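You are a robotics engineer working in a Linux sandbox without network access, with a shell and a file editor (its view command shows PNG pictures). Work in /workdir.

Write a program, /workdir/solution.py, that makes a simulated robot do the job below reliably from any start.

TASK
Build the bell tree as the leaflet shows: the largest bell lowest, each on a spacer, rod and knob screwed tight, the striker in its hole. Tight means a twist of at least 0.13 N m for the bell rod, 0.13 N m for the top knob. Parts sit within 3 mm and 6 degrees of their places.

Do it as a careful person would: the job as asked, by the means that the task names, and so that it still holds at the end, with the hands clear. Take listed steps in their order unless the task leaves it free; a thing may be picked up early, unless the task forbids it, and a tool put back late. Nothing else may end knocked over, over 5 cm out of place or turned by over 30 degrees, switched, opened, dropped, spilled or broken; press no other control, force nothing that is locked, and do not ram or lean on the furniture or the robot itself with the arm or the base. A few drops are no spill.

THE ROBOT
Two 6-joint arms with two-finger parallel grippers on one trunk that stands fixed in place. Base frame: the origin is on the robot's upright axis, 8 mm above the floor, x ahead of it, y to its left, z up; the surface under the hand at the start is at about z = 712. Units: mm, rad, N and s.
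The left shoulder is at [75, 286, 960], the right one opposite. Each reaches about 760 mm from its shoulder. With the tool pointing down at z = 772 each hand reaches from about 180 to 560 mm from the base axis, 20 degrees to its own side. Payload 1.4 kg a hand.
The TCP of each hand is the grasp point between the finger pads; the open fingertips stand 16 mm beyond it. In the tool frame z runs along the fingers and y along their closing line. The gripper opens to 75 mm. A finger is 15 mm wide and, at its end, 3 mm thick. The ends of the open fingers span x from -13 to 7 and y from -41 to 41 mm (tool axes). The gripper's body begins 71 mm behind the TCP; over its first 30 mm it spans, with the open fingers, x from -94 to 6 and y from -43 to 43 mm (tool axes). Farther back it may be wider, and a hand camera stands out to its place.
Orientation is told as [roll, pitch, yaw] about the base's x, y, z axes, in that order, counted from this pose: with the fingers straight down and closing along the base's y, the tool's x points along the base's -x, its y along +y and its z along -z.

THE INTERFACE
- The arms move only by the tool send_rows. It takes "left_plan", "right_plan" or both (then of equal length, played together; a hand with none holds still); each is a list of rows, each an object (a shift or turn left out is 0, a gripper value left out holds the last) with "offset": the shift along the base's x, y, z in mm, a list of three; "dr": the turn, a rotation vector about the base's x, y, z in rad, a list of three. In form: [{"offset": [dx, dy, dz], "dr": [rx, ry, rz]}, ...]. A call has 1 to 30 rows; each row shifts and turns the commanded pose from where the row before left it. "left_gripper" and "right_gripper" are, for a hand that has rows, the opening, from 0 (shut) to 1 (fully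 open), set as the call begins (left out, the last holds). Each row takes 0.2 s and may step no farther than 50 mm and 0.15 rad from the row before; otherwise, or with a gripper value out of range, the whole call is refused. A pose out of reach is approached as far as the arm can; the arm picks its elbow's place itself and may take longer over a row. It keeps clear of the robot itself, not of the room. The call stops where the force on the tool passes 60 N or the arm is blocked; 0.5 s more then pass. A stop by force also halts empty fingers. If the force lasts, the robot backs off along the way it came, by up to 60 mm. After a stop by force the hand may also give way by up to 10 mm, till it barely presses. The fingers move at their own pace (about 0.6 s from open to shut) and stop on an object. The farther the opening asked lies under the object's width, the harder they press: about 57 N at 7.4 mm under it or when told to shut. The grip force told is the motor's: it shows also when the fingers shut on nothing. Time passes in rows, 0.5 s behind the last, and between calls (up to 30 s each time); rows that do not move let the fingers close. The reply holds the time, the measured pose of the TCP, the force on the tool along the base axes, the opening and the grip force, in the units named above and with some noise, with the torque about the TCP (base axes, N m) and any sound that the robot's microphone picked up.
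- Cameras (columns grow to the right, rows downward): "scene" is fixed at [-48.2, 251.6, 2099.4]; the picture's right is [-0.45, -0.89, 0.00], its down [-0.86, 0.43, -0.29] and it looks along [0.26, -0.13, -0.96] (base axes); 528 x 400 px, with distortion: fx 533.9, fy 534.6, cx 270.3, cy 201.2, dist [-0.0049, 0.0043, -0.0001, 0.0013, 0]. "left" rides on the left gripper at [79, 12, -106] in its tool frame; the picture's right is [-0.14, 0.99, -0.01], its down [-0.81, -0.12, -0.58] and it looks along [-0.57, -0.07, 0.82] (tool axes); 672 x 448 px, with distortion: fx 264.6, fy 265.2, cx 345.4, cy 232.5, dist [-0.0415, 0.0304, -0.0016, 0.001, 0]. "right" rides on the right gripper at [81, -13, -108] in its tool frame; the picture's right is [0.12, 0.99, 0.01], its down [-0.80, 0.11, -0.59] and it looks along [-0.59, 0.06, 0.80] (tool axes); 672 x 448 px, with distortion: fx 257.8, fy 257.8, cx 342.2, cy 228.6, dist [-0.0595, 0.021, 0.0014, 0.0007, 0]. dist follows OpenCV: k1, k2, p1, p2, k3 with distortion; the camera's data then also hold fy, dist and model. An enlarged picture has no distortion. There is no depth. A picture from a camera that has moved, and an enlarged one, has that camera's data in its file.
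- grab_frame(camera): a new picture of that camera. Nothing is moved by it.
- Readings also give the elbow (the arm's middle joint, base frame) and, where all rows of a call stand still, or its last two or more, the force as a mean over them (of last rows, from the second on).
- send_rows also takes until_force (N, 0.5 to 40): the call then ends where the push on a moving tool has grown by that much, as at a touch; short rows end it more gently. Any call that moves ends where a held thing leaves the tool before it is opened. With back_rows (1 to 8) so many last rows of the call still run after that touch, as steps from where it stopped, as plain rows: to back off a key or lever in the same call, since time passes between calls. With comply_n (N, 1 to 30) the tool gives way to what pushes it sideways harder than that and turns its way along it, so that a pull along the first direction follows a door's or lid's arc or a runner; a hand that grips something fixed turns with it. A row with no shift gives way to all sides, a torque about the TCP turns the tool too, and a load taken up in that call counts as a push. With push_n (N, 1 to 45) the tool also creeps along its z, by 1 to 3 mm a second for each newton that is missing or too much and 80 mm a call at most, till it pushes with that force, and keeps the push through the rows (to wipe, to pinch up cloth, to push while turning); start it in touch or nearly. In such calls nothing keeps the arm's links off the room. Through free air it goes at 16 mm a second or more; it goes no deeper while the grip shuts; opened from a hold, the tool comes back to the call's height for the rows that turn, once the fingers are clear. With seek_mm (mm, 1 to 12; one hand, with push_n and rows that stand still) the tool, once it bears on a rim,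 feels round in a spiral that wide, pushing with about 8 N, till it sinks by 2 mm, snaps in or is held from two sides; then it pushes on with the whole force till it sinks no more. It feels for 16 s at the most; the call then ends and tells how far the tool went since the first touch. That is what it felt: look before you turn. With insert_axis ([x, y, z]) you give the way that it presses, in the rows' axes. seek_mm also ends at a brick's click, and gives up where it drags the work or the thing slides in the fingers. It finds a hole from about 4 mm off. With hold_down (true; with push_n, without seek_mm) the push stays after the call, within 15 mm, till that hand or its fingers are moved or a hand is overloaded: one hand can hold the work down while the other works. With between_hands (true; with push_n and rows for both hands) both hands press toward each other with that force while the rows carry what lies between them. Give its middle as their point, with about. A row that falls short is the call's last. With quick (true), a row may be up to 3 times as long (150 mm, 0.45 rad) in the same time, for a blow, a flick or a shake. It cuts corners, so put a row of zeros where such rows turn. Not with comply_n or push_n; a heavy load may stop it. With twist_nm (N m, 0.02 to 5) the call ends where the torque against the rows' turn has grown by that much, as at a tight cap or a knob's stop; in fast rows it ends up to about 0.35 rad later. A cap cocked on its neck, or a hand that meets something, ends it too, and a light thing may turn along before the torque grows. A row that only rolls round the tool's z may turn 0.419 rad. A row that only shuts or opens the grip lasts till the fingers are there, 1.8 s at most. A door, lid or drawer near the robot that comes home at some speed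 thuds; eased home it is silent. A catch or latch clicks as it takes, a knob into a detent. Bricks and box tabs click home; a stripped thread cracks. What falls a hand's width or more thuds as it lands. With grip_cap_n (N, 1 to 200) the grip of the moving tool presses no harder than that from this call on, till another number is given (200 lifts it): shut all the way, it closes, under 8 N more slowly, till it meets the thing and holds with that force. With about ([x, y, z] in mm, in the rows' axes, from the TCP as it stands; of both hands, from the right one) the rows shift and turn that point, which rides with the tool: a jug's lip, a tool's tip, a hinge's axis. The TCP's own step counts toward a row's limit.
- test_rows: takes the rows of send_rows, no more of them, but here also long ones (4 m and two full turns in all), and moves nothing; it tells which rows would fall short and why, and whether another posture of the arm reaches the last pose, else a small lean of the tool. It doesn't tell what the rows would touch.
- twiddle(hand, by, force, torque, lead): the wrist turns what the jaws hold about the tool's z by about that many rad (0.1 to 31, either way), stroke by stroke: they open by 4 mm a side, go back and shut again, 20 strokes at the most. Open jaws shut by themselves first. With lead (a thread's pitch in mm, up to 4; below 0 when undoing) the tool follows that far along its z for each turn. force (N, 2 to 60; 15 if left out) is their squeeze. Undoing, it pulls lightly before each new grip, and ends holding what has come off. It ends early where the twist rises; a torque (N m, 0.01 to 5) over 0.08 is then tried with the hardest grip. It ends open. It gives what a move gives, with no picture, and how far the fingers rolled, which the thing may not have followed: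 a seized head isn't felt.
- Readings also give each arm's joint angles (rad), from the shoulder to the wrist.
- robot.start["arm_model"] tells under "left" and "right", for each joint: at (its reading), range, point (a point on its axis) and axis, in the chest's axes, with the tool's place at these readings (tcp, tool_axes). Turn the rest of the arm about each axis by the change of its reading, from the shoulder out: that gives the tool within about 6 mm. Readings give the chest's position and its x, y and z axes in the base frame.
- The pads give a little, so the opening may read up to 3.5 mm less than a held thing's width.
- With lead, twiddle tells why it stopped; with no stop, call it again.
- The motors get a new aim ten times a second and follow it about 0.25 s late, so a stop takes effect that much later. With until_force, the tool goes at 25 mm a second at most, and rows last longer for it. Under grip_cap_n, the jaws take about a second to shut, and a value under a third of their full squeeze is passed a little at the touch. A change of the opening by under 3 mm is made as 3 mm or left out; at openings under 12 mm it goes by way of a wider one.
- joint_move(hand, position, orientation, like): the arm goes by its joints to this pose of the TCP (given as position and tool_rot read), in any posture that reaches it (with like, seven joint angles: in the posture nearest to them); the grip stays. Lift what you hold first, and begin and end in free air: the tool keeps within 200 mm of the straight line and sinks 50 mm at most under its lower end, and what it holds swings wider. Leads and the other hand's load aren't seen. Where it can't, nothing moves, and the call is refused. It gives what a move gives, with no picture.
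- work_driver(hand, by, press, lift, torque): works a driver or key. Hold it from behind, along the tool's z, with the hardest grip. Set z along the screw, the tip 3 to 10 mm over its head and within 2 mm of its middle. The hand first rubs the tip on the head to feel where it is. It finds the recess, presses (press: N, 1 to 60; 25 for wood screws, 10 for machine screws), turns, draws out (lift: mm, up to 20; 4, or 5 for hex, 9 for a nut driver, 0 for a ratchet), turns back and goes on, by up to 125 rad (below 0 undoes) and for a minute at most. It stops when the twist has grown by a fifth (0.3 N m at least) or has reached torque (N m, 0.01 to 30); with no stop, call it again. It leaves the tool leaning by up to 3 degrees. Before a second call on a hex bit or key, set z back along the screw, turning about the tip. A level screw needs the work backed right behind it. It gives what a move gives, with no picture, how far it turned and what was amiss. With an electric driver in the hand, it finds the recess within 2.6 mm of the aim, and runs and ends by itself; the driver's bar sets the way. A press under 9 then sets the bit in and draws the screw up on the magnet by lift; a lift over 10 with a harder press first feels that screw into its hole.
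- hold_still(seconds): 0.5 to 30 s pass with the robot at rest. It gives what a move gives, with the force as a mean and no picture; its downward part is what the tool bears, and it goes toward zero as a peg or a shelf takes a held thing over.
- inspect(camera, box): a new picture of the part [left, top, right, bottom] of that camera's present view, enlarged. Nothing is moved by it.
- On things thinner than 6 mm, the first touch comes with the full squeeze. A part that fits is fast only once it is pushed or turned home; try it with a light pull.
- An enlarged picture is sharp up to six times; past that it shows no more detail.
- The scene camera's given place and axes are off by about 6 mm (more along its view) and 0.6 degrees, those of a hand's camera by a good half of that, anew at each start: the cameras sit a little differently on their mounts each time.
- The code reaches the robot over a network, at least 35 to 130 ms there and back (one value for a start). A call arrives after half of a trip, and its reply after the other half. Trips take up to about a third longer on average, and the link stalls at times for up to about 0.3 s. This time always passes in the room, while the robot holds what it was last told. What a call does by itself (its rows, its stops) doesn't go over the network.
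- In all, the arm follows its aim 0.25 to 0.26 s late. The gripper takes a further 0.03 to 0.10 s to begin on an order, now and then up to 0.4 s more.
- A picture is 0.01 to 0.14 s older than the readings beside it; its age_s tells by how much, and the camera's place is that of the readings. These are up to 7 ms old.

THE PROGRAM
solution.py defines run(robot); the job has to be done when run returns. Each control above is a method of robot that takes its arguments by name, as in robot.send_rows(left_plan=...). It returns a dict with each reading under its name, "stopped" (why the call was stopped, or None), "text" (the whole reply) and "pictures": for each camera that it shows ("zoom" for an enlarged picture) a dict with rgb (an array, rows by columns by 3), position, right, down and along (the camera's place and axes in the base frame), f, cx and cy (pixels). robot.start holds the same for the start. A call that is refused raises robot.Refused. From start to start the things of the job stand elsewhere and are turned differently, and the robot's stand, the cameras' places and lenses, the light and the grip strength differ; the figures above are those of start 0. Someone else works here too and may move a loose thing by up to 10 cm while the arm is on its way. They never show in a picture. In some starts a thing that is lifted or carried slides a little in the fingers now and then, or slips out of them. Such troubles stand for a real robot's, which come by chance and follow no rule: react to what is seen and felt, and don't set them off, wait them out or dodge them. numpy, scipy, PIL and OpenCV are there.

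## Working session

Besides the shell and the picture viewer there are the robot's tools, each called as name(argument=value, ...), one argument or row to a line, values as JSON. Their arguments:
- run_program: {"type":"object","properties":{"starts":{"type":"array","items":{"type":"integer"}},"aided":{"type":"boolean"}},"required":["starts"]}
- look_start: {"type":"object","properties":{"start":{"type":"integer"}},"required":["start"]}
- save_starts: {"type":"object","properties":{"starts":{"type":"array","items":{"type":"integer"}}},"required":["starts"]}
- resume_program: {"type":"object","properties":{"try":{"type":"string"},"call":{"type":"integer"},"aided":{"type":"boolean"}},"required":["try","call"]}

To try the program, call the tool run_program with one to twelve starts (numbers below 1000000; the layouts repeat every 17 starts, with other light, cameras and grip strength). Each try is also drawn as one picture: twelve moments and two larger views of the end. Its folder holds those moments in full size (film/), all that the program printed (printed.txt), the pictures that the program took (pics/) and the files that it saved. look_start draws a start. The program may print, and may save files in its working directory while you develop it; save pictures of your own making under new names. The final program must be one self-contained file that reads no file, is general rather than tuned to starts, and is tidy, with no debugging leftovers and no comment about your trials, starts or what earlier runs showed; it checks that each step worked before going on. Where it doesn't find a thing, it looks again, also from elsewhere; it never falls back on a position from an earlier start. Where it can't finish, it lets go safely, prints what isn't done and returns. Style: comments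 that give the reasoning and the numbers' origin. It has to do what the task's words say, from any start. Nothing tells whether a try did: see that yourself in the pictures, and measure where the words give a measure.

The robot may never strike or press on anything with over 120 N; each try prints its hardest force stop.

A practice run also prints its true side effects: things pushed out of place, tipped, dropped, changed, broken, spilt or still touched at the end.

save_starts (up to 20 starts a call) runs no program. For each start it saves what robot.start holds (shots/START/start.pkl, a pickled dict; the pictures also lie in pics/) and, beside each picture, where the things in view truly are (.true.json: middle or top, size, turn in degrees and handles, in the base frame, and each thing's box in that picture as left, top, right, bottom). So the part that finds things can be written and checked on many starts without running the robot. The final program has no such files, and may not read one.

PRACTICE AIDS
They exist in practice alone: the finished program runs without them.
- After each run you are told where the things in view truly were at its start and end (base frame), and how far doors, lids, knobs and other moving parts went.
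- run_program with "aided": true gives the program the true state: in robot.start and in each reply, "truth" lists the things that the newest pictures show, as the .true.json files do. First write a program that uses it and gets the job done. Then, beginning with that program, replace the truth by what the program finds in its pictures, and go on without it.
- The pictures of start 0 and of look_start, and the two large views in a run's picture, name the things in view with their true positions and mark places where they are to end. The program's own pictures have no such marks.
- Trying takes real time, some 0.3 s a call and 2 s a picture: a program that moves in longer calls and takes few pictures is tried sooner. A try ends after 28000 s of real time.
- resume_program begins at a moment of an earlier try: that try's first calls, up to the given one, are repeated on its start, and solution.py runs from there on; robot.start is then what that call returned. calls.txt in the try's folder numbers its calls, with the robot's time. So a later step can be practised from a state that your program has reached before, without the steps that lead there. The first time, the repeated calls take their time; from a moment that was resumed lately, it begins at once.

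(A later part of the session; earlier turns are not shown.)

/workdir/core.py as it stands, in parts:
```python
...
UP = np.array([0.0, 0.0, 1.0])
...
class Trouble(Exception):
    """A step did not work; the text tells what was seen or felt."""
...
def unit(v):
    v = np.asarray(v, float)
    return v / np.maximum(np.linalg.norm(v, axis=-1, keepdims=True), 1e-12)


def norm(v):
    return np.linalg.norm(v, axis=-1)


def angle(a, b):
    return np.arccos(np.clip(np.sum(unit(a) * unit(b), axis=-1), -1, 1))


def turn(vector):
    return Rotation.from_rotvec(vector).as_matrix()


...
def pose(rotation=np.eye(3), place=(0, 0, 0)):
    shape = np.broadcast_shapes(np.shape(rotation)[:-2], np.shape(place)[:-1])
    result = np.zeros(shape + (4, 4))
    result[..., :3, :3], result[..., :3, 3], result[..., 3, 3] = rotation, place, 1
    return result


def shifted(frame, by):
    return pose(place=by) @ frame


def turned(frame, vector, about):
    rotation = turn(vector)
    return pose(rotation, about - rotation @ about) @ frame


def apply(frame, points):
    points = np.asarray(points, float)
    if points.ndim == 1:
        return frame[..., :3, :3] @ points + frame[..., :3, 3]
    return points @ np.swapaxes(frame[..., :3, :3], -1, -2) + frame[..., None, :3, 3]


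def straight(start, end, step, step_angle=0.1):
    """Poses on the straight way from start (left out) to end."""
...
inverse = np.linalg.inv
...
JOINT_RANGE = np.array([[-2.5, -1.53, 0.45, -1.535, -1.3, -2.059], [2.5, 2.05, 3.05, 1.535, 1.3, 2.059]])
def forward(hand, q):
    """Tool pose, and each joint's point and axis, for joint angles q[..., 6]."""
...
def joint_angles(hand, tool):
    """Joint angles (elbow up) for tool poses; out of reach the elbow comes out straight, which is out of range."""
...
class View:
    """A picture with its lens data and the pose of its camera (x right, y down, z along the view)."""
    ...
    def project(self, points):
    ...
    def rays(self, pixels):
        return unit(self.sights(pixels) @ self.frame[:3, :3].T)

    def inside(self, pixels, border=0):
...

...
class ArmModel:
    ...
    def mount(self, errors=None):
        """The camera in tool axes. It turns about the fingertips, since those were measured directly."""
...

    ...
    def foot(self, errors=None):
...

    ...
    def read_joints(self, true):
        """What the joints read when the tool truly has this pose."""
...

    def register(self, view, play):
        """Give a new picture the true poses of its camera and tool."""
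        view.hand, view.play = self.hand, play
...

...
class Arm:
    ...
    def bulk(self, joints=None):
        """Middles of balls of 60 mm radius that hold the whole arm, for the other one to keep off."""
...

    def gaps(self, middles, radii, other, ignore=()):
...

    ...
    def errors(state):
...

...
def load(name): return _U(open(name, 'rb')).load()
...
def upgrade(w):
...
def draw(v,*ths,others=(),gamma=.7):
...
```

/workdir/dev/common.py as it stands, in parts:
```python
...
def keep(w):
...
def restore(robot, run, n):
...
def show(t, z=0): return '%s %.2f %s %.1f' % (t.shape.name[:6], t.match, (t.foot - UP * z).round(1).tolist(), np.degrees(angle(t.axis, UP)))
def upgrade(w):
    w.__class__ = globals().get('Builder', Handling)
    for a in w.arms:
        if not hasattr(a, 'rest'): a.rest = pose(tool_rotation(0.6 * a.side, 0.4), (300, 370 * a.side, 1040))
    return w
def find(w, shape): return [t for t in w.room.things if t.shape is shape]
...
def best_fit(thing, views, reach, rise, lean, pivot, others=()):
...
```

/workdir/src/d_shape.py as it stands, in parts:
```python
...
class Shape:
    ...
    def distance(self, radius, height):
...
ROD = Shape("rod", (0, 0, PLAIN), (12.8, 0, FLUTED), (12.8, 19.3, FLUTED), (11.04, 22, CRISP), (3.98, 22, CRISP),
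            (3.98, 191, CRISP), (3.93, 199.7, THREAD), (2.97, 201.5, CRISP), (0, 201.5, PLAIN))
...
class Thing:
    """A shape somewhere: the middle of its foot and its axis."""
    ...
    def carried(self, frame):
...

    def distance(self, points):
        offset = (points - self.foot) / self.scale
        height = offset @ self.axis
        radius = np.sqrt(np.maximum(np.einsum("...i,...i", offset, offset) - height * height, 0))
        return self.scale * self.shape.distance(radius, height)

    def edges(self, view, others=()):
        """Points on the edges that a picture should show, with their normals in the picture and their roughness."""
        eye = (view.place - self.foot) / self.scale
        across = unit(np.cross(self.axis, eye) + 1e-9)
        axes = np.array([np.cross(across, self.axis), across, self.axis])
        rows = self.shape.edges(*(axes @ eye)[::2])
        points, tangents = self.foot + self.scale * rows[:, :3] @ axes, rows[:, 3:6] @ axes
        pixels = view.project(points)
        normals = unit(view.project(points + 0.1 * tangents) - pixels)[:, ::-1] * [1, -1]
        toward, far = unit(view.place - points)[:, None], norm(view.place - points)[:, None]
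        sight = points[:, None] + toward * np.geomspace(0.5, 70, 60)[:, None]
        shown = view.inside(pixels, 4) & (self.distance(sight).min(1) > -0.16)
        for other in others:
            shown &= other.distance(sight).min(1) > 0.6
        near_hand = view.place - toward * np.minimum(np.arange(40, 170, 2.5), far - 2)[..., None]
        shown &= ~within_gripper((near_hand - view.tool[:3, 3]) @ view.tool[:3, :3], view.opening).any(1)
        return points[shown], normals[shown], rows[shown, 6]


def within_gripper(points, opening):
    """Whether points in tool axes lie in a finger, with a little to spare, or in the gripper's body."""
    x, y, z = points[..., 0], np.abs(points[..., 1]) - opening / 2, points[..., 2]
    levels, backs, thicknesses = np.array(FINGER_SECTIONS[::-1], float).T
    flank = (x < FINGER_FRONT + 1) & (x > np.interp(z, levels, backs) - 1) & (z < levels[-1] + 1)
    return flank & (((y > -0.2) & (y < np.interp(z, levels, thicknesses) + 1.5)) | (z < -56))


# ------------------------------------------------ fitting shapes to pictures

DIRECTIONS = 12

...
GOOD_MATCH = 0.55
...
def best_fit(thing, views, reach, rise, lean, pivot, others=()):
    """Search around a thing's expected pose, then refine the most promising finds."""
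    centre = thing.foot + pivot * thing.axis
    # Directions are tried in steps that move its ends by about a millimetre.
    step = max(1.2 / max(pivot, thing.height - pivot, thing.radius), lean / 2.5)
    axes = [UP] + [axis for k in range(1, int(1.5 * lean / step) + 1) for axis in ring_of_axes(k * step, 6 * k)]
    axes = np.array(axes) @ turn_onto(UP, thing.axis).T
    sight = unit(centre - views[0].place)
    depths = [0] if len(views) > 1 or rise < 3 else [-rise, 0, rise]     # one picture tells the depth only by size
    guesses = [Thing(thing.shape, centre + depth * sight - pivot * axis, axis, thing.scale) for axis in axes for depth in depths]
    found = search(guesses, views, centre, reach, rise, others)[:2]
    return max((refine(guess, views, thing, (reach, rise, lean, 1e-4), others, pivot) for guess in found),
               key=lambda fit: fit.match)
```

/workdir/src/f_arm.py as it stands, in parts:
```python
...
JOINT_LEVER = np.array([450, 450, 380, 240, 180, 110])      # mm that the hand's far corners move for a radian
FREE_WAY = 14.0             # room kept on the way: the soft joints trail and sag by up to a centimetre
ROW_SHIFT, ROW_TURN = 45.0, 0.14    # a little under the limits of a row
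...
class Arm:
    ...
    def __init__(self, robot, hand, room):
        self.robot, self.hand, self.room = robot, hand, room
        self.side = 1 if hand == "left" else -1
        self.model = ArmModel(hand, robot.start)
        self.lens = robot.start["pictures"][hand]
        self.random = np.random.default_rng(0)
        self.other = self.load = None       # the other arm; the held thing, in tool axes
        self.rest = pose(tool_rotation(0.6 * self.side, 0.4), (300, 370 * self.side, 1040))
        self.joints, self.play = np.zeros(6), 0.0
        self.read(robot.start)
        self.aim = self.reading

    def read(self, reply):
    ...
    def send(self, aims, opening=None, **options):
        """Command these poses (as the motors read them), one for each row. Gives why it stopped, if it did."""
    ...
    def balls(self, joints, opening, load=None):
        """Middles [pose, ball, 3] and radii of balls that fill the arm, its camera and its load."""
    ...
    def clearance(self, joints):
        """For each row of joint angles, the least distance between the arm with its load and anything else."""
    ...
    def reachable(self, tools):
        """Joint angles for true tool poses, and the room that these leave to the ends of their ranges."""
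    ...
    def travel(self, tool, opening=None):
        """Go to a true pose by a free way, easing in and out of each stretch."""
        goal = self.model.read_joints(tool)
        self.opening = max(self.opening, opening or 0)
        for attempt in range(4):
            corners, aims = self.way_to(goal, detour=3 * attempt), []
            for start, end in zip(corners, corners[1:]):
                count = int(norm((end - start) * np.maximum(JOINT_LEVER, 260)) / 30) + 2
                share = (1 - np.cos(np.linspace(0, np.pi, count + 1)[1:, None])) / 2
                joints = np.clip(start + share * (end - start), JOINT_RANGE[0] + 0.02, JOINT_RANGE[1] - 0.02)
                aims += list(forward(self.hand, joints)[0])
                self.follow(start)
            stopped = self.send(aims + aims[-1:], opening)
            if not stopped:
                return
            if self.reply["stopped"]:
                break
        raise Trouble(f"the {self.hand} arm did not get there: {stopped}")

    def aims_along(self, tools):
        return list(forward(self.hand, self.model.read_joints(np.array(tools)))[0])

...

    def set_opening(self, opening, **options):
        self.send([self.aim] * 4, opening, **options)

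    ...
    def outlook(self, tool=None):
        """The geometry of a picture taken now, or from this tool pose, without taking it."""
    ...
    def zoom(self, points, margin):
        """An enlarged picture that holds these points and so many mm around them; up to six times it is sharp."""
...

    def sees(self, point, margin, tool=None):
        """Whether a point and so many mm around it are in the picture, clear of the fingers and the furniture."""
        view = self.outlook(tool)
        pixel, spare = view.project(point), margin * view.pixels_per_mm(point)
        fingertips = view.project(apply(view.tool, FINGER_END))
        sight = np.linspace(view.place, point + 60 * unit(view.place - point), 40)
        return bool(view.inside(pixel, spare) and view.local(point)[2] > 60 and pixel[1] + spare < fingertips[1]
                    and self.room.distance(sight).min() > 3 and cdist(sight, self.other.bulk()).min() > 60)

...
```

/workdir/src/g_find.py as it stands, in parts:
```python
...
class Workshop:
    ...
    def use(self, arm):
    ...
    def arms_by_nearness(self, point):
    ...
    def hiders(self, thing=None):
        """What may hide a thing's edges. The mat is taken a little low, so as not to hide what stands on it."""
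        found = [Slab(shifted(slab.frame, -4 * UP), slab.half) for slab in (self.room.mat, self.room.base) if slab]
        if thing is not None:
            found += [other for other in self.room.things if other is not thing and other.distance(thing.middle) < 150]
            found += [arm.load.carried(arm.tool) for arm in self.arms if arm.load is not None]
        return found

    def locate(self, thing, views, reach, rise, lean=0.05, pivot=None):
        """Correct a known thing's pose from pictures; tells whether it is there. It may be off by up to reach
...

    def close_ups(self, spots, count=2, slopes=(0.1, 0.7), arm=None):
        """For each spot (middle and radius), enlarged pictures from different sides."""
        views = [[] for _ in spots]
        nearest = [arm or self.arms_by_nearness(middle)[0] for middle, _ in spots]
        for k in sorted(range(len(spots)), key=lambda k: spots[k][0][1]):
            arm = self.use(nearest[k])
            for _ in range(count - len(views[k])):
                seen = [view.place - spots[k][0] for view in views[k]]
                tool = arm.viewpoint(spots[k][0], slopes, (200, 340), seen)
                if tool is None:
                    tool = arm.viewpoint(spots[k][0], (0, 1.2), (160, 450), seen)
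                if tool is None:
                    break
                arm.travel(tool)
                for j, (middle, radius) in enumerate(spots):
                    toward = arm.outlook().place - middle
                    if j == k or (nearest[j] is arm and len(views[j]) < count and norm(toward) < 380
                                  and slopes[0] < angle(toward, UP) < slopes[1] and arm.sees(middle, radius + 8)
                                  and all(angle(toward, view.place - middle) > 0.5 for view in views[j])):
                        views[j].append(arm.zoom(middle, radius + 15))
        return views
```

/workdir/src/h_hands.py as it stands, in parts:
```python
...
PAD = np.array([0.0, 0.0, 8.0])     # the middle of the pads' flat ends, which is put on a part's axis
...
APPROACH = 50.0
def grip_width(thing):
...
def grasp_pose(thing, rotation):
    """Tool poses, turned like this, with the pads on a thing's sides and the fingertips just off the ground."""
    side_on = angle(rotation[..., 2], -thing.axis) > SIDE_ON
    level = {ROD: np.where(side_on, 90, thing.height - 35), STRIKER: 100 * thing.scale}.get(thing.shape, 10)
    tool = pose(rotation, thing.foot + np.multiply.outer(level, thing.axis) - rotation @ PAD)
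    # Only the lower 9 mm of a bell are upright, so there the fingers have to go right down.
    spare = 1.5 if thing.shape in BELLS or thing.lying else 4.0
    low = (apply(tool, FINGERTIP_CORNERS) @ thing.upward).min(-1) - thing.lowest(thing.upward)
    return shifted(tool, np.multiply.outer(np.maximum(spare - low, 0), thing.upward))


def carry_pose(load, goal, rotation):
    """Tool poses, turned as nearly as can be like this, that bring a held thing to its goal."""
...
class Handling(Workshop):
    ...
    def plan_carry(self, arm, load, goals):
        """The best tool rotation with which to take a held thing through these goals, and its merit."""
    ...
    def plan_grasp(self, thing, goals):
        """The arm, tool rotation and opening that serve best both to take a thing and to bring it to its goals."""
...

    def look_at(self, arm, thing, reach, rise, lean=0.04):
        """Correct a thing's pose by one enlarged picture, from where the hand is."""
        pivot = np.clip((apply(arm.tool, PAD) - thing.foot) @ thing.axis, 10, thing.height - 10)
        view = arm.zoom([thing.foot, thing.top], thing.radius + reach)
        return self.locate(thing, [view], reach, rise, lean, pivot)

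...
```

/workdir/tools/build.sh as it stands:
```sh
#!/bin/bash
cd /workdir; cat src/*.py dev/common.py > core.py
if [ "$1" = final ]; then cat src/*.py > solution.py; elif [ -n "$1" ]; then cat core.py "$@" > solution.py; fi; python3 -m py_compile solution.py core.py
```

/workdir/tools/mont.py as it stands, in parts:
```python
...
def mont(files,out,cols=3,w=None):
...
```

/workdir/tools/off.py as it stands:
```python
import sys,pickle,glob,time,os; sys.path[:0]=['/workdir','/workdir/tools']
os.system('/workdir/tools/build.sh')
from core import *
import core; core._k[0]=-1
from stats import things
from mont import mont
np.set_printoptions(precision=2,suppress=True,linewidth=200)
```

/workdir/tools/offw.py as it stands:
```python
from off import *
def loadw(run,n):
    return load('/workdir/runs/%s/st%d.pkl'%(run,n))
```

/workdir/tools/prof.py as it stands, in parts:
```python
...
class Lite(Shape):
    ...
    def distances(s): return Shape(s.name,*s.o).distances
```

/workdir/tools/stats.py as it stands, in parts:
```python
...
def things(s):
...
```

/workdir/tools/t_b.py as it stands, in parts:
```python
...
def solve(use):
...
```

View /workdir/my/m.png

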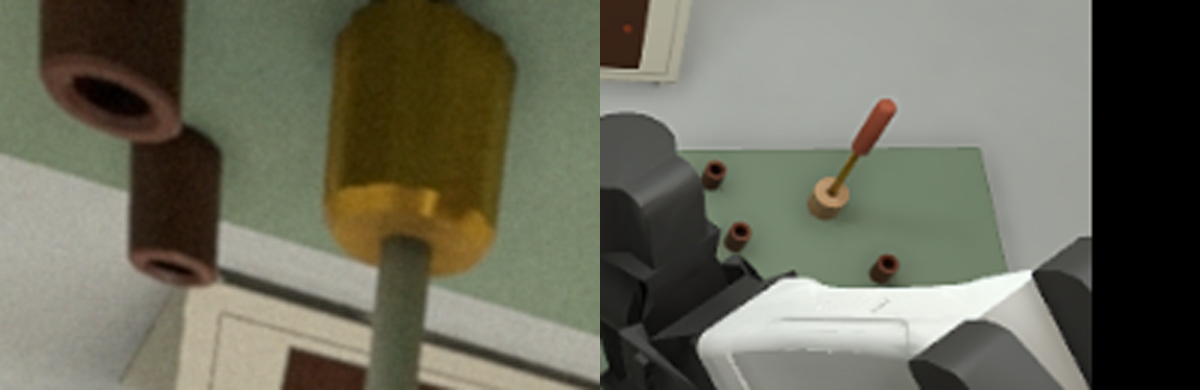

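```bash
cd /workdir && cat >> tools/offw.py <<'EOF'
import json
def pic(w,run,n,hand,opening,play=0):
    f=glob.glob('/workdir/runs/%s/pics/%03d_*.json'%(run,n))[0]; d=json.load(open(f)); d['rgb']=cv2.imread(f[:-4]+'png')[...,::-1]
    v=View(d); w.models[hand].register(v,play); v.opening=opening; return v
EOF
cat > /tmp/t1.py <<'EOF'
import sys; sys.path.insert(0,'/workdir/tools')
from offw import *
w=upgrade(loadw('016_start13',155)); ims=[]
print(np.degrees(w.models['right'].errors[:16]),w.models['right'].errors[16:],w.models['right'].mount_shift)
for n,op in ((193,20),(198,20),(203,7),(206,7)):
    v=pic(w,'018_start13',n,'right',op); print(v.joints)
    ims.append(draw(v,*w.room.things,w.hole))
mont(ims,'/workdir/my/m.png',2)
EOF
python3 /tmp/t1.py
```

```text
[ 0.72  0.93 -0.19 -3.29 -0.82 -4.21 -0.12  0.23 -1.04 -0.33 -0.06  0.06  0.17 -0.54  0.16 -1.33] [-0.23 -0.63  0.79] [ 2.38  5.1  -1.3 ]
[ 0.14  0.28  2.41 -0.61 -0.09  0.03]
[ 0.15  0.46  2.42 -0.82 -0.1   0.03]
[ 0.15  0.3   2.39 -0.58 -0.1   0.03]
[ 0.53  0.38  2.27 -0.59 -0.08  0.05]
```

View /workdir/my/m.png

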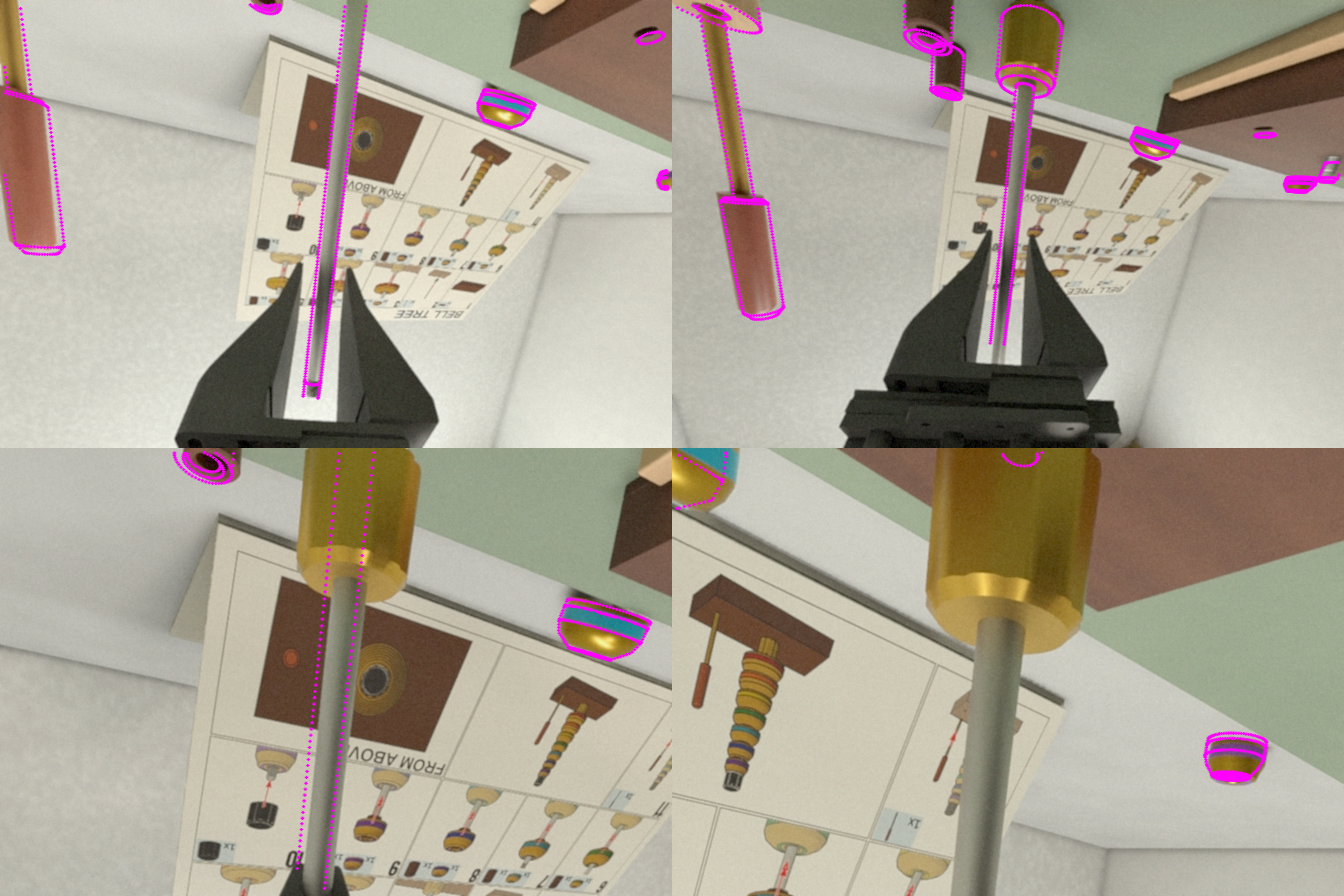

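```bash
cd /workdir
python3 - <<'EOF'
p='src/f_arm.py'; s=open(p).read()
s=s.replace('''FREE_WAY = 14.0 ''','''JOINT_STIFFNESS = np.array([80, 80, 80, 10, 10, 10])        # N m for a radian, from the joints' lag under known loads
FREE_WAY = 14.0 ''')
s=s.replace('''        self.joints, self.play = np.zeros(6), 0.0
''','''        self.joints, self.play = np.zeros(6), 0.0
        self.trim = np.zeros(6)             # by how much the joints' aims lead, to make up for load and friction
''')
s=s.replace('''joints = np.clip(start + share * (end - start), JOINT_RANGE[0] + 0.02, JOINT_RANGE[1] - 0.02)
                aims += list(forward(self.hand, joints)[0])
''','''aims += self.aims_for(start + share * (end - start))
''')
old=s[s.index("    def aims_along("):s.index("    def set_opening(")]
s=s.replace(old,'''    def aims_for(self, joints):
        return list(forward(self.hand, np.clip(joints + self.trim, JOINT_RANGE[0] + 0.02, JOINT_RANGE[1] - 0.02))[0])

    def lead(self, joints, point, force, moment=np.zeros(3)):
        """The joints are springs: by this much their aims lead where a point of the tool exerts a force and a moment."""
        tool, points, axes = forward(self.hand, joints)
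        levers = np.cross(axes, apply(tool, point)[..., None, :] - points) / 1000
        return (np.sum(levers * np.asarray(force)[..., None, :], -1) + axes @ moment) / JOINT_STIFFNESS

    def line(self, tool, step=15.0, **options):
        """Go straight to a true pose."""
        aims = self.aims_for(self.model.read_joints(straight(self.tool, tool, step, step / 200)))
        return self.send(aims + aims[-1:], **options)

    def settle(self, tool, sideways, height, point, tries=6):
        """Load and friction leave the joints off their aims: trim these till a point of the tool is within limits."""
        goal = self.model.read_joints(tool)
        for _ in range(tries):
            miss = apply(tool, point) - apply(self.tool, point)
            missing = goal - self.model.read_joints(self.tool)
            if norm(miss[:2]) < sideways and abs(miss[2]) < height and np.abs(missing).max() < 0.015:
                return True
            self.trim = np.clip(self.trim + 0.7 * missing, -0.07, 0.07)
            self.send(self.aims_for(np.array([goal, goal])))
        return False

''')
old=s[s.index("    def sees(self"):]
s=s.replace(old,'''    def distance(self, points):
        """Below 0 in the gripper, so that it can stand among the things that hide others from the other camera."""
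        local = (points - self.tool[:3, 3]) @ self.tool[:3, :3]
        return np.where(within_gripper(local, self.opening) | within_gripper(local - [0, 0, 2], self.opening + 2), -1, 1)

    def sees(self, points, margin, tool=None):
        """Whether points and so many mm around them are in the picture, and not behind a hand or a thing."""
        view, points = self.outlook(tool), np.atleast_2d(points)
        around = (points[:, None] + margin * np.vstack([np.eye(3), -np.eye(3)])).reshape(-1, 3)
        near_hand = view.place + unit(around - view.place)[:, None] * np.arange(40, 170, 2.5)[:, None]
        sights = np.linspace(view.place, points + 35 * unit(view.place - points), 60).reshape(-1, 3)
        middles, radii = self.other.balls(self.other.joints[None], self.other.opening)
        return bool(view.inside(view.project(around)).all() and view.local(points)[:, 2].min() > 60
                    and not within_gripper((near_hand - view.tool[:3, 3]) @ view.tool[:3, :3], self.opening).any()
                    and self.room.distance(sights).min() > 3 and (cdist(sights, middles[0]) - radii).min() > margin)

    def viewpoint(self, points, slopes, distances, wanted):
        """A free tool pose, near the present one, from which the camera sees these points. slopes is the range of
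        the angle to the upright; wanted tells of directions toward the camera which of them will do."""
        count, view, middle = 3000, self.outlook(), np.atleast_2d(points).mean(0)
        slope, around = self.random.uniform(*slopes, count), self.random.uniform(0, 2 * np.pi, count)
        toward = np.column_stack([np.sin(slope) * np.cos(around), np.sin(slope) * np.sin(around), np.cos(slope)])
        sight = view.rays([view.size * [0.5, 0.24]])[0] @ view.tool[:3, :3]     # amid the part that no finger hides
        rotations = (turn(toward * self.random.uniform(-np.pi, np.pi, (count, 1)))
                     @ turn(unit(np.cross(toward, sight)) * angle(sight, -toward)[:, None]))
        eyes = middle + toward * self.random.uniform(*distances, (count, 1))
        tools = pose(rotations, eyes - rotations @ self.model.mount()[:3, 3])
        joints, room = self.reachable(tools)
        good = (room > 0.08) & wanted(toward)
        order = np.nonzero(good)[0][np.argsort(norm((joints[good] - self.joints) * JOINT_LEVER))]
        for some in np.array_split(order, len(order) // 20 + 1) if len(order) else ():
            for k in some[self.clearance(joints[some]) > FREE_WAY + 4]:
                if self.sees(points, 16, tools[k]):
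                    return tools[k]
        return None
''')
open(p,'w').write(s)

p='src/g_find.py'; s=open(p).read()
old=s[s.index("    def close_ups("):]
s=s.replace(old,'''    def close_ups(self, spots, count=2, slopes=(0.1, 0.7), arm=None):
        """For each spot (middle and radius), enlarged pictures from different sides."""
        views = [[] for _ in spots]
        nearest = [arm or self.arms_by_nearness(middle)[0] for middle, _ in spots]

        def new_side(k, toward):
            return np.all([angle(toward, view.place - spots[k][0]) > 0.5 for view in views[k]], axis=0)

        for k in sorted(range(len(spots)), key=lambda k: spots[k][0][1]):
            arm = self.use(nearest[k])
            for _ in range(count - len(views[k])):
                tool = arm.viewpoint(spots[k][0], slopes, (200, 340), functools.partial(new_side, k))
                if tool is None:
                    tool = arm.viewpoint(spots[k][0], (0, 1.2), (160, 450), functools.partial(new_side, k))
                if tool is None:
                    break
                arm.travel(tool)
                for j, (middle, radius) in enumerate(spots):
                    toward = arm.outlook().place - middle
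                    if j == k or (nearest[j] is arm and len(views[j]) < count and norm(toward) < 380 and new_side(j, toward)
                                  and slopes[0] < angle(toward, UP) < slopes[1] and arm.sees(middle, radius + 8)):
                        views[j].append(arm.zoom(middle, radius + 15))
        return views
''')
s=s.replace('''            found += [arm.load.carried(arm.tool) for arm in self.arms if arm.load is not None]
''','''            found += [arm for arm in self.arms if thing.distance(arm.tool[:3, 3]) < 100]
''')
open(p,'w').write(s)
p='src/d_shape.py'; s=open(p).read()
s=s.replace("(reach, rise, lean, 1e-4), others, pivot) for guess in found","(reach / 2.5, rise / 2, lean, 1e-4), others, pivot) for guess in found")
open(p,'w').write(s)

p='src/h_hands.py'; s=open(p).read()
s=s.replace("np.where(side_on, 90, thing.height - 35)","np.where(side_on, 75, thing.height - 35)")
old=s[s.index("    def look_at("):]
s=s.replace(old,'''    def look_at(self, arm, thing, reach, rise, lean):
        """Correct a thing's pose by one enlarged picture, from where the hand is."""
        pivot = np.clip((apply(arm.tool, PAD) - thing.foot) @ thing.axis, 10, thing.height - 10)
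        view = arm.zoom([thing.foot, thing.foot + (pivot + 10) * thing.axis], thing.radius + reach)
        return self.locate(thing, [view], reach, rise, lean, pivot)

    def pick(self, thing, goals):
        """Take a thing up; gives the arm that holds it."""
        plan = self.plan_grasp(thing, goals)
        if plan is None:
            raise Trouble(f"no hand can get at the {thing.shape.name}")
        arm, way, rotation, opening = plan
        thing.foot, thing.axis = way.foot, way.axis
        lean = 0.004 if thing.shape is ROD else 0.02
        self.use(arm).travel(shifted(grasp_pose(thing, rotation), APPROACH * thing.upward), opening)
        print(arm.hand, 'tilt %.0f' % np.degrees(angle(rotation[:, 2], -thing.axis)), show(thing))
        if not self.look_at(arm, thing, 8, 2.5, lean):
            raise Trouble(f"the {thing.shape.name} is no longer where it was")
        print(' pre', show(thing))
        tool = grasp_pose(thing, rotation)
        arm.line(shifted(tool, 24 * thing.upward))
        arm.settle(shifted(tool, 24 * thing.upward), 2, 6, PAD)
        arm.line(tool, 6)
        self.look_at(arm, thing, 4, 2.5, lean)
        print(' at', show(thing))
        tool = grasp_pose(thing, rotation)
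        arm.settle(tool, 1.2, 1.2, PAD)
        print(' miss', (arm.tool - tool)[:3, 3], arm.force)
        arm.set_opening(0, grip_cap_n=30)
        print(' open', arm.opening, arm.reply[arm.hand + '_grasp_force'], grip_width(thing))
        load = thing.carried(inverse(arm.tool))
        arm.load = Thing(load.shape, load.foot * [1, 0, 1], load.axis * [1, 0, 1], load.scale)     # the pads centre it
        self.room.things.remove(thing)
        arm.line(shifted(arm.tool, APPROACH * thing.upward), 10)
        arm.trim = joint_angles(arm.hand, arm.aim) - arm.joints
        print(' trim', arm.trim * 1e3, arm.force, arm.moment)
        return arm

    def watch(self, arm, points, distances, slopes=(0.9, 1.4)):
        """Have a hand's camera look at these points from its own side, across the other camera's view of them."""
        other_view = unit((arm.other.outlook().place - points[0]) * [1, 1, 0])

        def across(toward):
            return (np.abs(unit(toward * [1, 1, 0]) @ other_view) < 0.6) & (arm.side * toward[..., 1] > 0)

        toward = arm.outlook().place - points[0]
        if not (across(toward) and norm(toward) < distances[1] and arm.sees(points, 8)):
            tool = arm.viewpoint(points, slopes, distances, across)
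            if tool is not None:
                arm.travel(tool)

    def seen_offset(self, arm, view, target, mouth):
        """Where one picture shows the mouth of the held thing, from the top of its target; None if it doesn't."""
        held, own = arm.load.carried(arm.tool), view.hand == arm.hand
        held = best_fit(held, [view], 5, 2.9 if own else 5, 0.03 if own else 0.004, mouth, self.hiders(held))
        if own and held.match > GOOD_MATCH:
            arm.load = held.carried(inverse(view.tool))
        seat = best_fit(target, [view], 6, 2.9 if own else 5, 0.002, target.height, self.hiders(target) + [held])
        print('  ', view.hand, show(held), show(seat), held.foot + mouth * held.axis - seat.top)
        return held.foot + mouth * held.axis - seat.top if min(held.match, seat.match) > GOOD_MATCH else None
''')
open(p,'w').write(s)
EOF
sed -i "s/        if not hasattr(a, 'rest'): a.rest/        if not hasattr(a, 'trim'): a.trim = np.zeros(6)\n        if not hasattr(a, 'rest'): a.rest/" dev/common.py
cat > dev/e4.py <<'EOF'
def run(robot):
    w,robot=restore(robot,'016_start13',155); upgrade(w)
    rod=find(w,ROD)[0]
    goals=[Thing(ROD,w.stud.foot+h*UP,UP,w.scale) for h in (30,0)]
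    a=w.pick(rod,goals)
    R,m=w.plan_carry(a,a.load,goals)
    a.travel(shifted(carry_pose(a.load,goals[0],R),20*UP)); a.line(carry_pose(a.load,goals[0],R))
    w.watch(a.other,[w.stud.top,w.stud.top+40*UP],(300,400))
    top=w.stud.top
    for h in (6,6,None):
        mouth=apply(a.tool,a.load.foot); M=np.eye(3); b=top.copy()
        for c in (a,a.other):
            v=c.zoom([w.stud.foot,mouth+40*UP],16); d=w.seen_offset(a,v,w.stud,0)
            mouth=apply(a.tool,a.load.foot)
            if d is not None:
                ray=unit(top-v.place); W=25*(np.eye(3)-np.outer(ray,ray)); M+=W; b+=W@(mouth-d)
        top=np.linalg.solve(M,b); print('top',top,'mouth',mouth,a.load.foot,a.load.axis)
        if h:
            T=carry_pose(a.load,Thing(ROD,top+h*UP,UP,w.scale),R); a.line(T,5); print(a.settle(T,.6,2.5,a.load.foot),robot.n)
    w.top=top; w.R=R
    keep(w)
EOF
tools/build.sh dev/e4.py
```

```text
(no output)
```

resume_program(
  try="016_start13",
  call=155,
)

```text
start 13: the program ran to its end; ended at 387 s after 22 calls; force stops 0; side effects: bell rod is still touched; picture: runs/019_start13/film.png
truly, at the start (base frame, mm): red banded bell middle [448.0, 248.0, 747.0], turned -92.0 degrees; wooden spacer middle [266.0, -353.0, 748.0], turned -98.0 degrees; orange banded bell middle [271.0, -32.0, 747.0], turned 124.0 degrees; wooden spacer middle [304.0, -185.0, 748.0], turned -86.0 degrees; yellow banded bell middle [528.0, 398.0, 741.0], turned -16.0 degrees; wooden spacer middle [336.0, -134.0, 748.0], turned 132.0 degrees; green banded bell middle [414.0, 400.0, 742.0], turned -154.0 degrees; wooden spacer middle [301.0, -104.0, 748.0], turned -93.0 degrees; teal banded bell middle [593.0, -56.0, 740.0], turned -161.0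 degrees; wooden spacer middle [539.0, -247.0, 748.0], turned -145.0 degrees; blue banded bell middle [386.0, 73.0, 747.0], turned -127.0 degrees; wooden spacer middle [488.0, -257.0, 748.0], turned 67.0 degrees; purple banded bell middle [631.0, 275.0, 734.0], turned -132.0 degrees; bell striker middle [517.0, -329.0, 806.0], turned -92.0 degrees; bell rod middle [496.0, -217.0, 836.0], turned 78.0 degrees; top knob middle [312.0, 64.0, 749.0], turned 105.0 degrees
truly, at the end (base frame, mm): wooden spacer middle [458.0, -358.0, 748.0], turned -11.0 degrees; red banded bell middle [448.0, 248.0, 747.0], turned -92.0 degrees; wooden spacer middle [266.0, -353.0, 748.0], turned -98.0 degrees; orange banded bell middle [271.0, -32.0, 747.0], turned 124.0 degrees; wooden spacer middle [304.0, -185.0, 748.0], turned -86.0 degrees; yellow banded bell middle [528.0, 398.0, 741.0], turned -16.0 degrees; wooden spacer middle [336.0, -134.0, 748.0], turned 132.0 degrees; green banded bell middle [414.0, 400.0, 742.0], turned -154.0 degrees; wooden spacer middle [301.0, -104.0, 748.0], turned -93.0 degrees; teal banded bell middle [593.0, -56.0, 740.0], turned -161.0 degrees; wooden spacer middle [539.0, -247.0, 748.0], turned -145.0 degrees; blue banded bell middle [386.0, 73.0, 747.0], turned -127.0 degrees; wooden spacer middle [488.0, -257.0, 748.0], turned 67.0 degrees; purple banded bell middle [631.0, 275.0, 734.0], turned -132.0 degrees; bell striker middle [517.0, -329.0, 806.0], turned -92.0 degrees; bell rod middle [468.0, -33.0, 876.0], turned 100.0 degrees
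right tilt 65 rod 0.90 [511.7, -211.5, 741.2] 0.6
 pre rod 0.81 [513.7, -209.7, 738.8] 0.3
 at rod 0.76 [513.5, -209.0, 738.2] 0.2
 miss [ 0.24 -1.13 -0.19] [-0.6  0.   0.4]
 open 7.0 30.8 7.752425336714532
 trim [  2.48 -13.58  -9.77 -13.01   4.07   0.29] [-0.4 -0.5 -2.1] [ 0.   -0.01  0.04]
   right rod 0.77 [480.0, -28.7, 800.8] 0.7 stud 0.58 [478.3, -27.4, 765.6] 0.0 [ 1.7  -1.38 24.95]
   left rod 0.85 [478.5, -31.7, 799.9] 0.6 stud 0.82 [478.5, -28.2, 763.8] 0.1 [ 0.   -3.57 25.86]
top [480.28 -25.66 774.5 ] mouth [479.96 -28.74 800.76] [68.11 -0.28 38.43] [-0.91  0.   -0.42]
True 172
   right rod 0.78 [480.9, -26.0, 781.2] 0.2 stud 0.67 [480.2, -26.4, 764.2] 0.1 [0.71 0.41 6.82]
   left rod 0.85 [478.6, -28.3, 780.3] 0.3 stud 0.66 [477.5, -27.1, 765.2] 0.0 [ 1.09 -1.2   4.88]
top [480.86 -26.13 774.42] mouth [480.9  -26.01 781.19] [68.15 -0.32 38.23] [-0.91  0.01 -0.42]
True 175
   right rod 0.78 [480.4, -25.6, 780.9] 0.1 stud 0.69 [480.1, -26.2, 764.4] 0.1 [0.32 0.55 6.36]
   left rod 0.86 [478.4, -28.0, 780.5] 0.2 stud 0.71 [477.6, -27.1, 765.2] 0.0 [ 0.85 -0.9   5.18]
top [480.55 -25.88 774.37] mouth [480.4  -25.65 780.89] [68.14 -0.37 38.27] [-0.91  0.01 -0.42]
== state 177 t 31
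```

```bash
cd /workdir && python3 tools/mont.py my/m.png 3 560 runs/019_start13/fit00[2-4].jpg runs/019_start13/fit01[2-4].jpg
```

```text
(no output)
```

View /workdir/my/m.png

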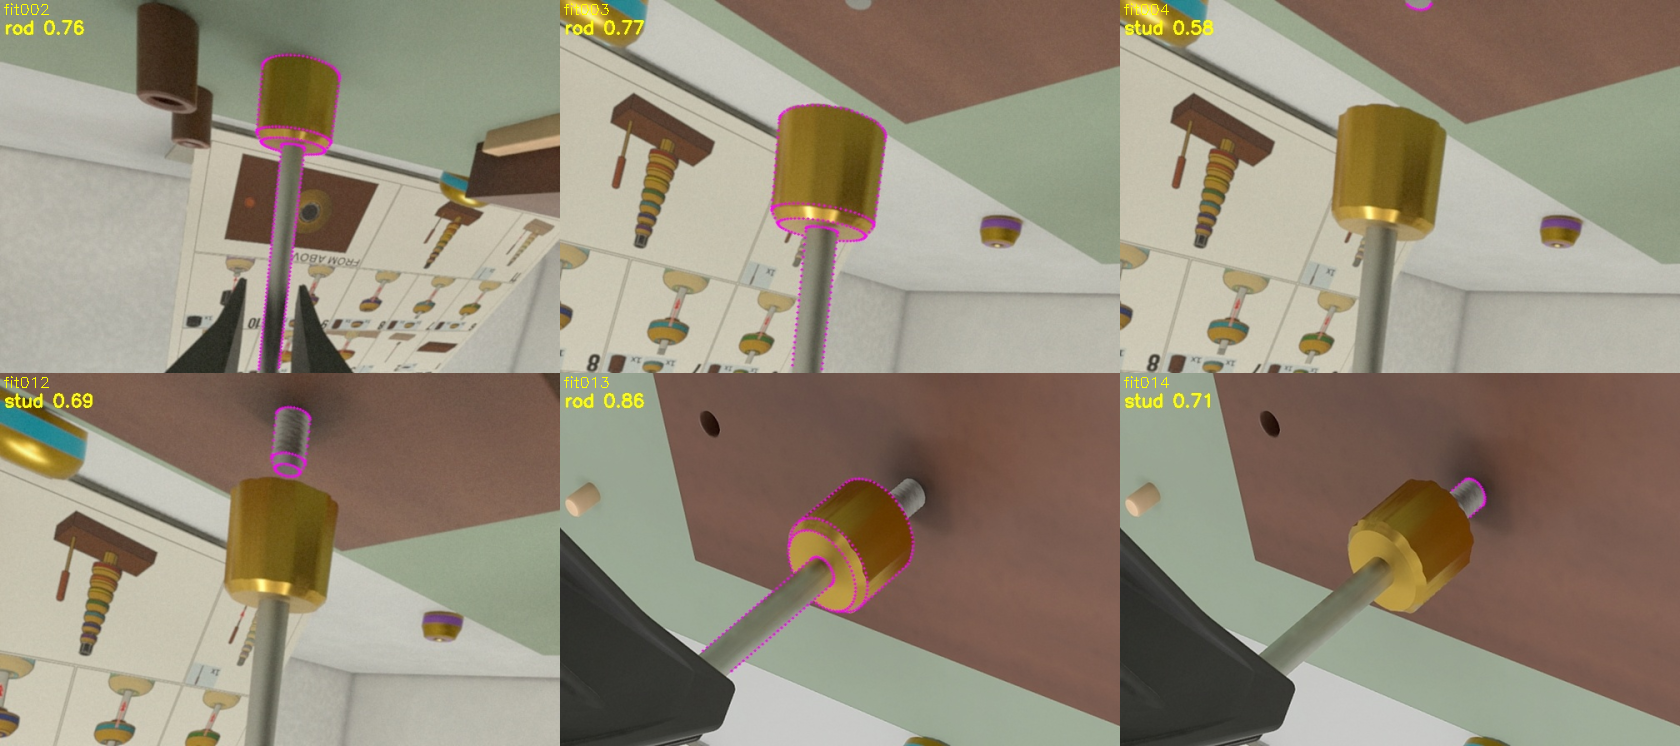

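```bash
cd /workdir && cat > dev/e5.py <<'EOF'
def run(robot):
    w,robot=restore(robot,'019_start13',177); upgrade(w); a=w.arms[1]; o=a.other
    rod=Thing(ROD,w.stud.top-[1,1,2],UP,w.scale)
    def state(tag,look=True):
        s=''
        if look:
            v=o.zoom([w.stud.foot,w.stud.foot+50*UP],16); f=best_fit(rod,[v],4,6,.01,0,w.hiders(rod)); 
            ray=unit(f.foot-v.place); p=f.foot+ray*((np.array([477.6,-27.1,0])-f.foot)[:2]@ray[:2])/(ray[:2]@ray[:2]); s='seen %.2f z %.2f lean %.1f'%(f.match,p[2]-765.2,np.degrees(angle(f.axis,UP))); rod.foot[2]=p[2]
        print(tag,robot.n,(apply(a.tool,a.load.foot)-w.top).round(1),'%.1f'%np.degrees(angle(a.load.carried(a.tool).axis,UP)),a.force,a.moment,a.opening,s)
    T=carry_pose(a.load,Thing(ROD,w.top-5*UP,UP,w.scale),w.R); a.line(T,2); state('down')
    th=np.arange(-1.5,1.51,.1); q,r=a.reachable(np.array([turned(T,UP*t,w.top) for t in th])); print(r); print(a.gaps(*a.balls(q,20),a.other.bulk(),[w.stud]).min(1).round())
    def stroke(t0,t1,press,**k):
        q=a.model.read_joints(np.array([turned(T,UP*t,w.top) for t in np.linspace(t0,t1,int(abs(t1-t0)/.08)+2)[1:]]))
        aims=a.aims_for(q+a.lead(q,a.load.foot,-press*UP)); return a.send(aims+aims[-1:],**k)
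    stroke(0,0,1.5); state('press')
    stroke(0,.6,1.5); state('back')
    for t in (.6,.3,0,-.3,-.6): stroke(t,t-.3,1.5); state('fwd')
    w.T=T; keep(w)
EOF
tools/build.sh dev/e5.py
```

```text
(no output)
```

resume_program(
  try="019_start13",
  call=177,
)

```text
start 13: the program ran to its end; ended at 406 s after 16 calls; force stops 0; side effects: bell rod is still touched; picture: runs/020_start13/film.png
truly, at the start (base frame, mm): red banded bell middle [448.0, 248.0, 747.0], turned -92.0 degrees; wooden spacer middle [266.0, -353.0, 748.0], turned -98.0 degrees; orange banded bell middle [271.0, -32.0, 747.0], turned 124.0 degrees; wooden spacer middle [304.0, -185.0, 748.0], turned -86.0 degrees; yellow banded bell middle [528.0, 398.0, 741.0], turned -16.0 degrees; wooden spacer middle [336.0, -134.0, 748.0], turned 132.0 degrees; green banded bell middle [414.0, 400.0, 742.0], turned -154.0 degrees; wooden spacer middle [301.0, -104.0, 748.0], turned -93.0 degrees; teal banded bell middle [593.0, -56.0, 740.0], turned -161.0 degrees; wooden spacer middle [539.0, -247.0, 748.0], turned -145.0 degrees; blue banded bell middle [386.0, 73.0, 747.0], turned -127.0 degrees; wooden spacer middle [488.0, -257.0, 748.0], turned 67.0 degrees; purple banded bell middle [631.0, 275.0, 734.0], turned -132.0 degrees; bell striker middle [517.0, -329.0, 806.0], turned -92.0 degrees; bell rod middle [496.0, -217.0, 836.0], turned 78.0 degrees; top knob middle [312.0, 64.0, 749.0], turned 105.0 degrees
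truly, at the end (base frame, mm): wooden spacer middle [458.0, -358.0, 748.0], turned -11.0 degrees; red banded bell middle [448.0, 248.0, 747.0], turned -92.0 degrees; orange banded bell middle [271.0, -32.0, 747.0], turned 124.0 degrees; wooden spacer middle [304.0, -185.0, 748.0], turned -86.0 degrees; yellow banded bell middle [528.0, 398.0, 741.0], turned -16.0 degrees; wooden spacer middle [336.0, -134.0, 748.0], turned 132.0 degrees; green banded bell middle [414.0, 400.0, 742.0], turned -154.0 degrees; wooden spacer middle [301.0, -104.0, 748.0], turned -93.0 degrees; teal banded bell middle [593.0, -56.0, 740.0], turned -161.0 degrees; wooden spacer middle [539.0, -247.0, 748.0], turned -145.0 degrees; blue banded bell middle [386.0, 73.0, 747.0], turned -127.0 degrees; wooden spacer middle [488.0, -257.0, 748.0], turned 67.0 degrees; purple banded bell middle [631.0, 275.0, 734.0], turned -132.0 degrees; bell striker middle [517.0, -329.0, 806.0], turned -92.0 degrees; bell rod middle [468.0, -34.0, 866.0], turned 19.0 degrees; top knob middle [312.0, 64.0, 749.0], turned 105.0 degrees
down 179 [ 0.8  0.7 -2.7] 0.3 [ 0.  -1.5 -1.2] [ 0.15 -0.09  0.02] 7.0 seen 0.86 z 7.54 lean 0.2
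[-0.03  0.16  0.17  0.19  0.24  0.3   0.38  0.47  0.56  0.67  0.78  0.85  0.82  0.81  0.8   0.8   0.82  0.84  0.85  0.73  0.62  0.52  0.43  0.35  0.28  0.22  0.19  0.17  0.12 -1.   -1.  ]
[-42. -42. -31. -16.  -5.   9.  25.  25.  25.  25.  25.  25.  25.  25.  25.  25.  25.  25.  25.  25.  25.  25.  25.  25.  25.  25.  25.  25.  25.  25.  25.]
press 181 [ 0.4  0.8 -3.3] 0.2 [-0.4 -1.9  0.1] [ 0.19 -0.16  0.02] 7.0 seen 0.86 z 7.28 lean 0.2
back 183 [-0.5 -0.6 -3.1] 0.2 [-2.  -0.6  2. ] [ 0.02 -0.12 -0.23] 7.0 seen 0.87 z 6.89 lean 0.2
fwd 185 [-0.1  0.6 -3.5] 0.5 [-0.6  0.1  2.3] [-0.24  0.09  0.  ] 7.0 seen 0.86 z 6.67 lean 0.5
fwd 187 [ 0.3  0.6 -3.7] 0.3 [-0.7 -1.3  0.3] [ 0.08 -0.16  0.06] 7.0 seen 0.86 z 6.73 lean 0.3
fwd 189 [ 0.1  0.2 -3.9] 0.3 [-1.4 -1.7  1.1] [ 0.02 -0.13  0.03] 7.0 seen 0.84 z 6.43 lean 0.3
fwd 191 [ 0.2  0.2 -3.2] 0.3 [-0.7 -2.1  0.3] [ 0.01 -0.14  0.  ] 7.0 seen 0.86 z 6.63 lean 0.2
fwd 193 [ 0.6 -0.2 -3.4] 0.4 [-2.1 -3.1 -0.4] [ 0.02 -0.16 -0.04] 7.0 seen 0.85 z 6.62 lean 0.3
== state 193 t 49
```

```bash
cd /workdir && cat > dev/e5.py <<'EOF'
def run(robot):
    w,robot=restore(robot,'020_start13',193); upgrade(w); a=w.arms[1]; o=a.other
    rod=Thing(ROD,w.stud.top-[1,1,4],UP,w.scale)
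    def state(tag,look=True):
        s=''
        if look:
            v=o.zoom([w.stud.foot,w.stud.foot+50*UP],16); f=best_fit(rod,[v],4,6,.01,0,w.hiders(rod)); 
            ray=unit(f.foot-v.place); p=f.foot+ray*((np.array([477.6,-27.1,0])-f.foot)[:2]@ray[:2])/(ray[:2]@ray[:2]); s='seen %.2f z %.2f lean %.1f'%(f.match,p[2]-765.2,np.degrees(angle(f.axis,UP))); rod.foot[2]=p[2]
            s+=str([(t['yaw']) for t in robot.truth if 'rod' in t['name']])
        print(tag,robot.n,(apply(a.tool,a.load.foot)-w.top).round(1),'%.1f'%np.degrees(angle(a.load.carried(a.tool).axis,UP)),a.force,a.moment,s)
    T=shifted(w.T,1.5*UP); a.trim*=0
    def stroke(t0,t1,press,opening,**k):
        q=a.model.read_joints(np.array([turned(T,UP*t,w.top) for t in np.linspace(t0,t1,int(abs(t1-t0)/.1)+2)[1:]]))
        a.set_opening(opening)
        aims=a.aims_for(q+a.lead(q,a.load.foot,-press*UP)); return a.send(aims+aims[-1:]*3,**k)
    t=-.9
    for k in range(19):
        stroke(t,.9,0,18)
        if k==0: state('free'); print([t for t in robot.truth if 'rod' in t['name'] or 'base' in t['name']])
        stroke(.9,-1.2,0,0); t=-1.2; state('s%d'%k)
        if k==10: keep(w)
    keep(w)
EOF
tools/build.sh dev/e5.py
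```

```text
(no output)
```

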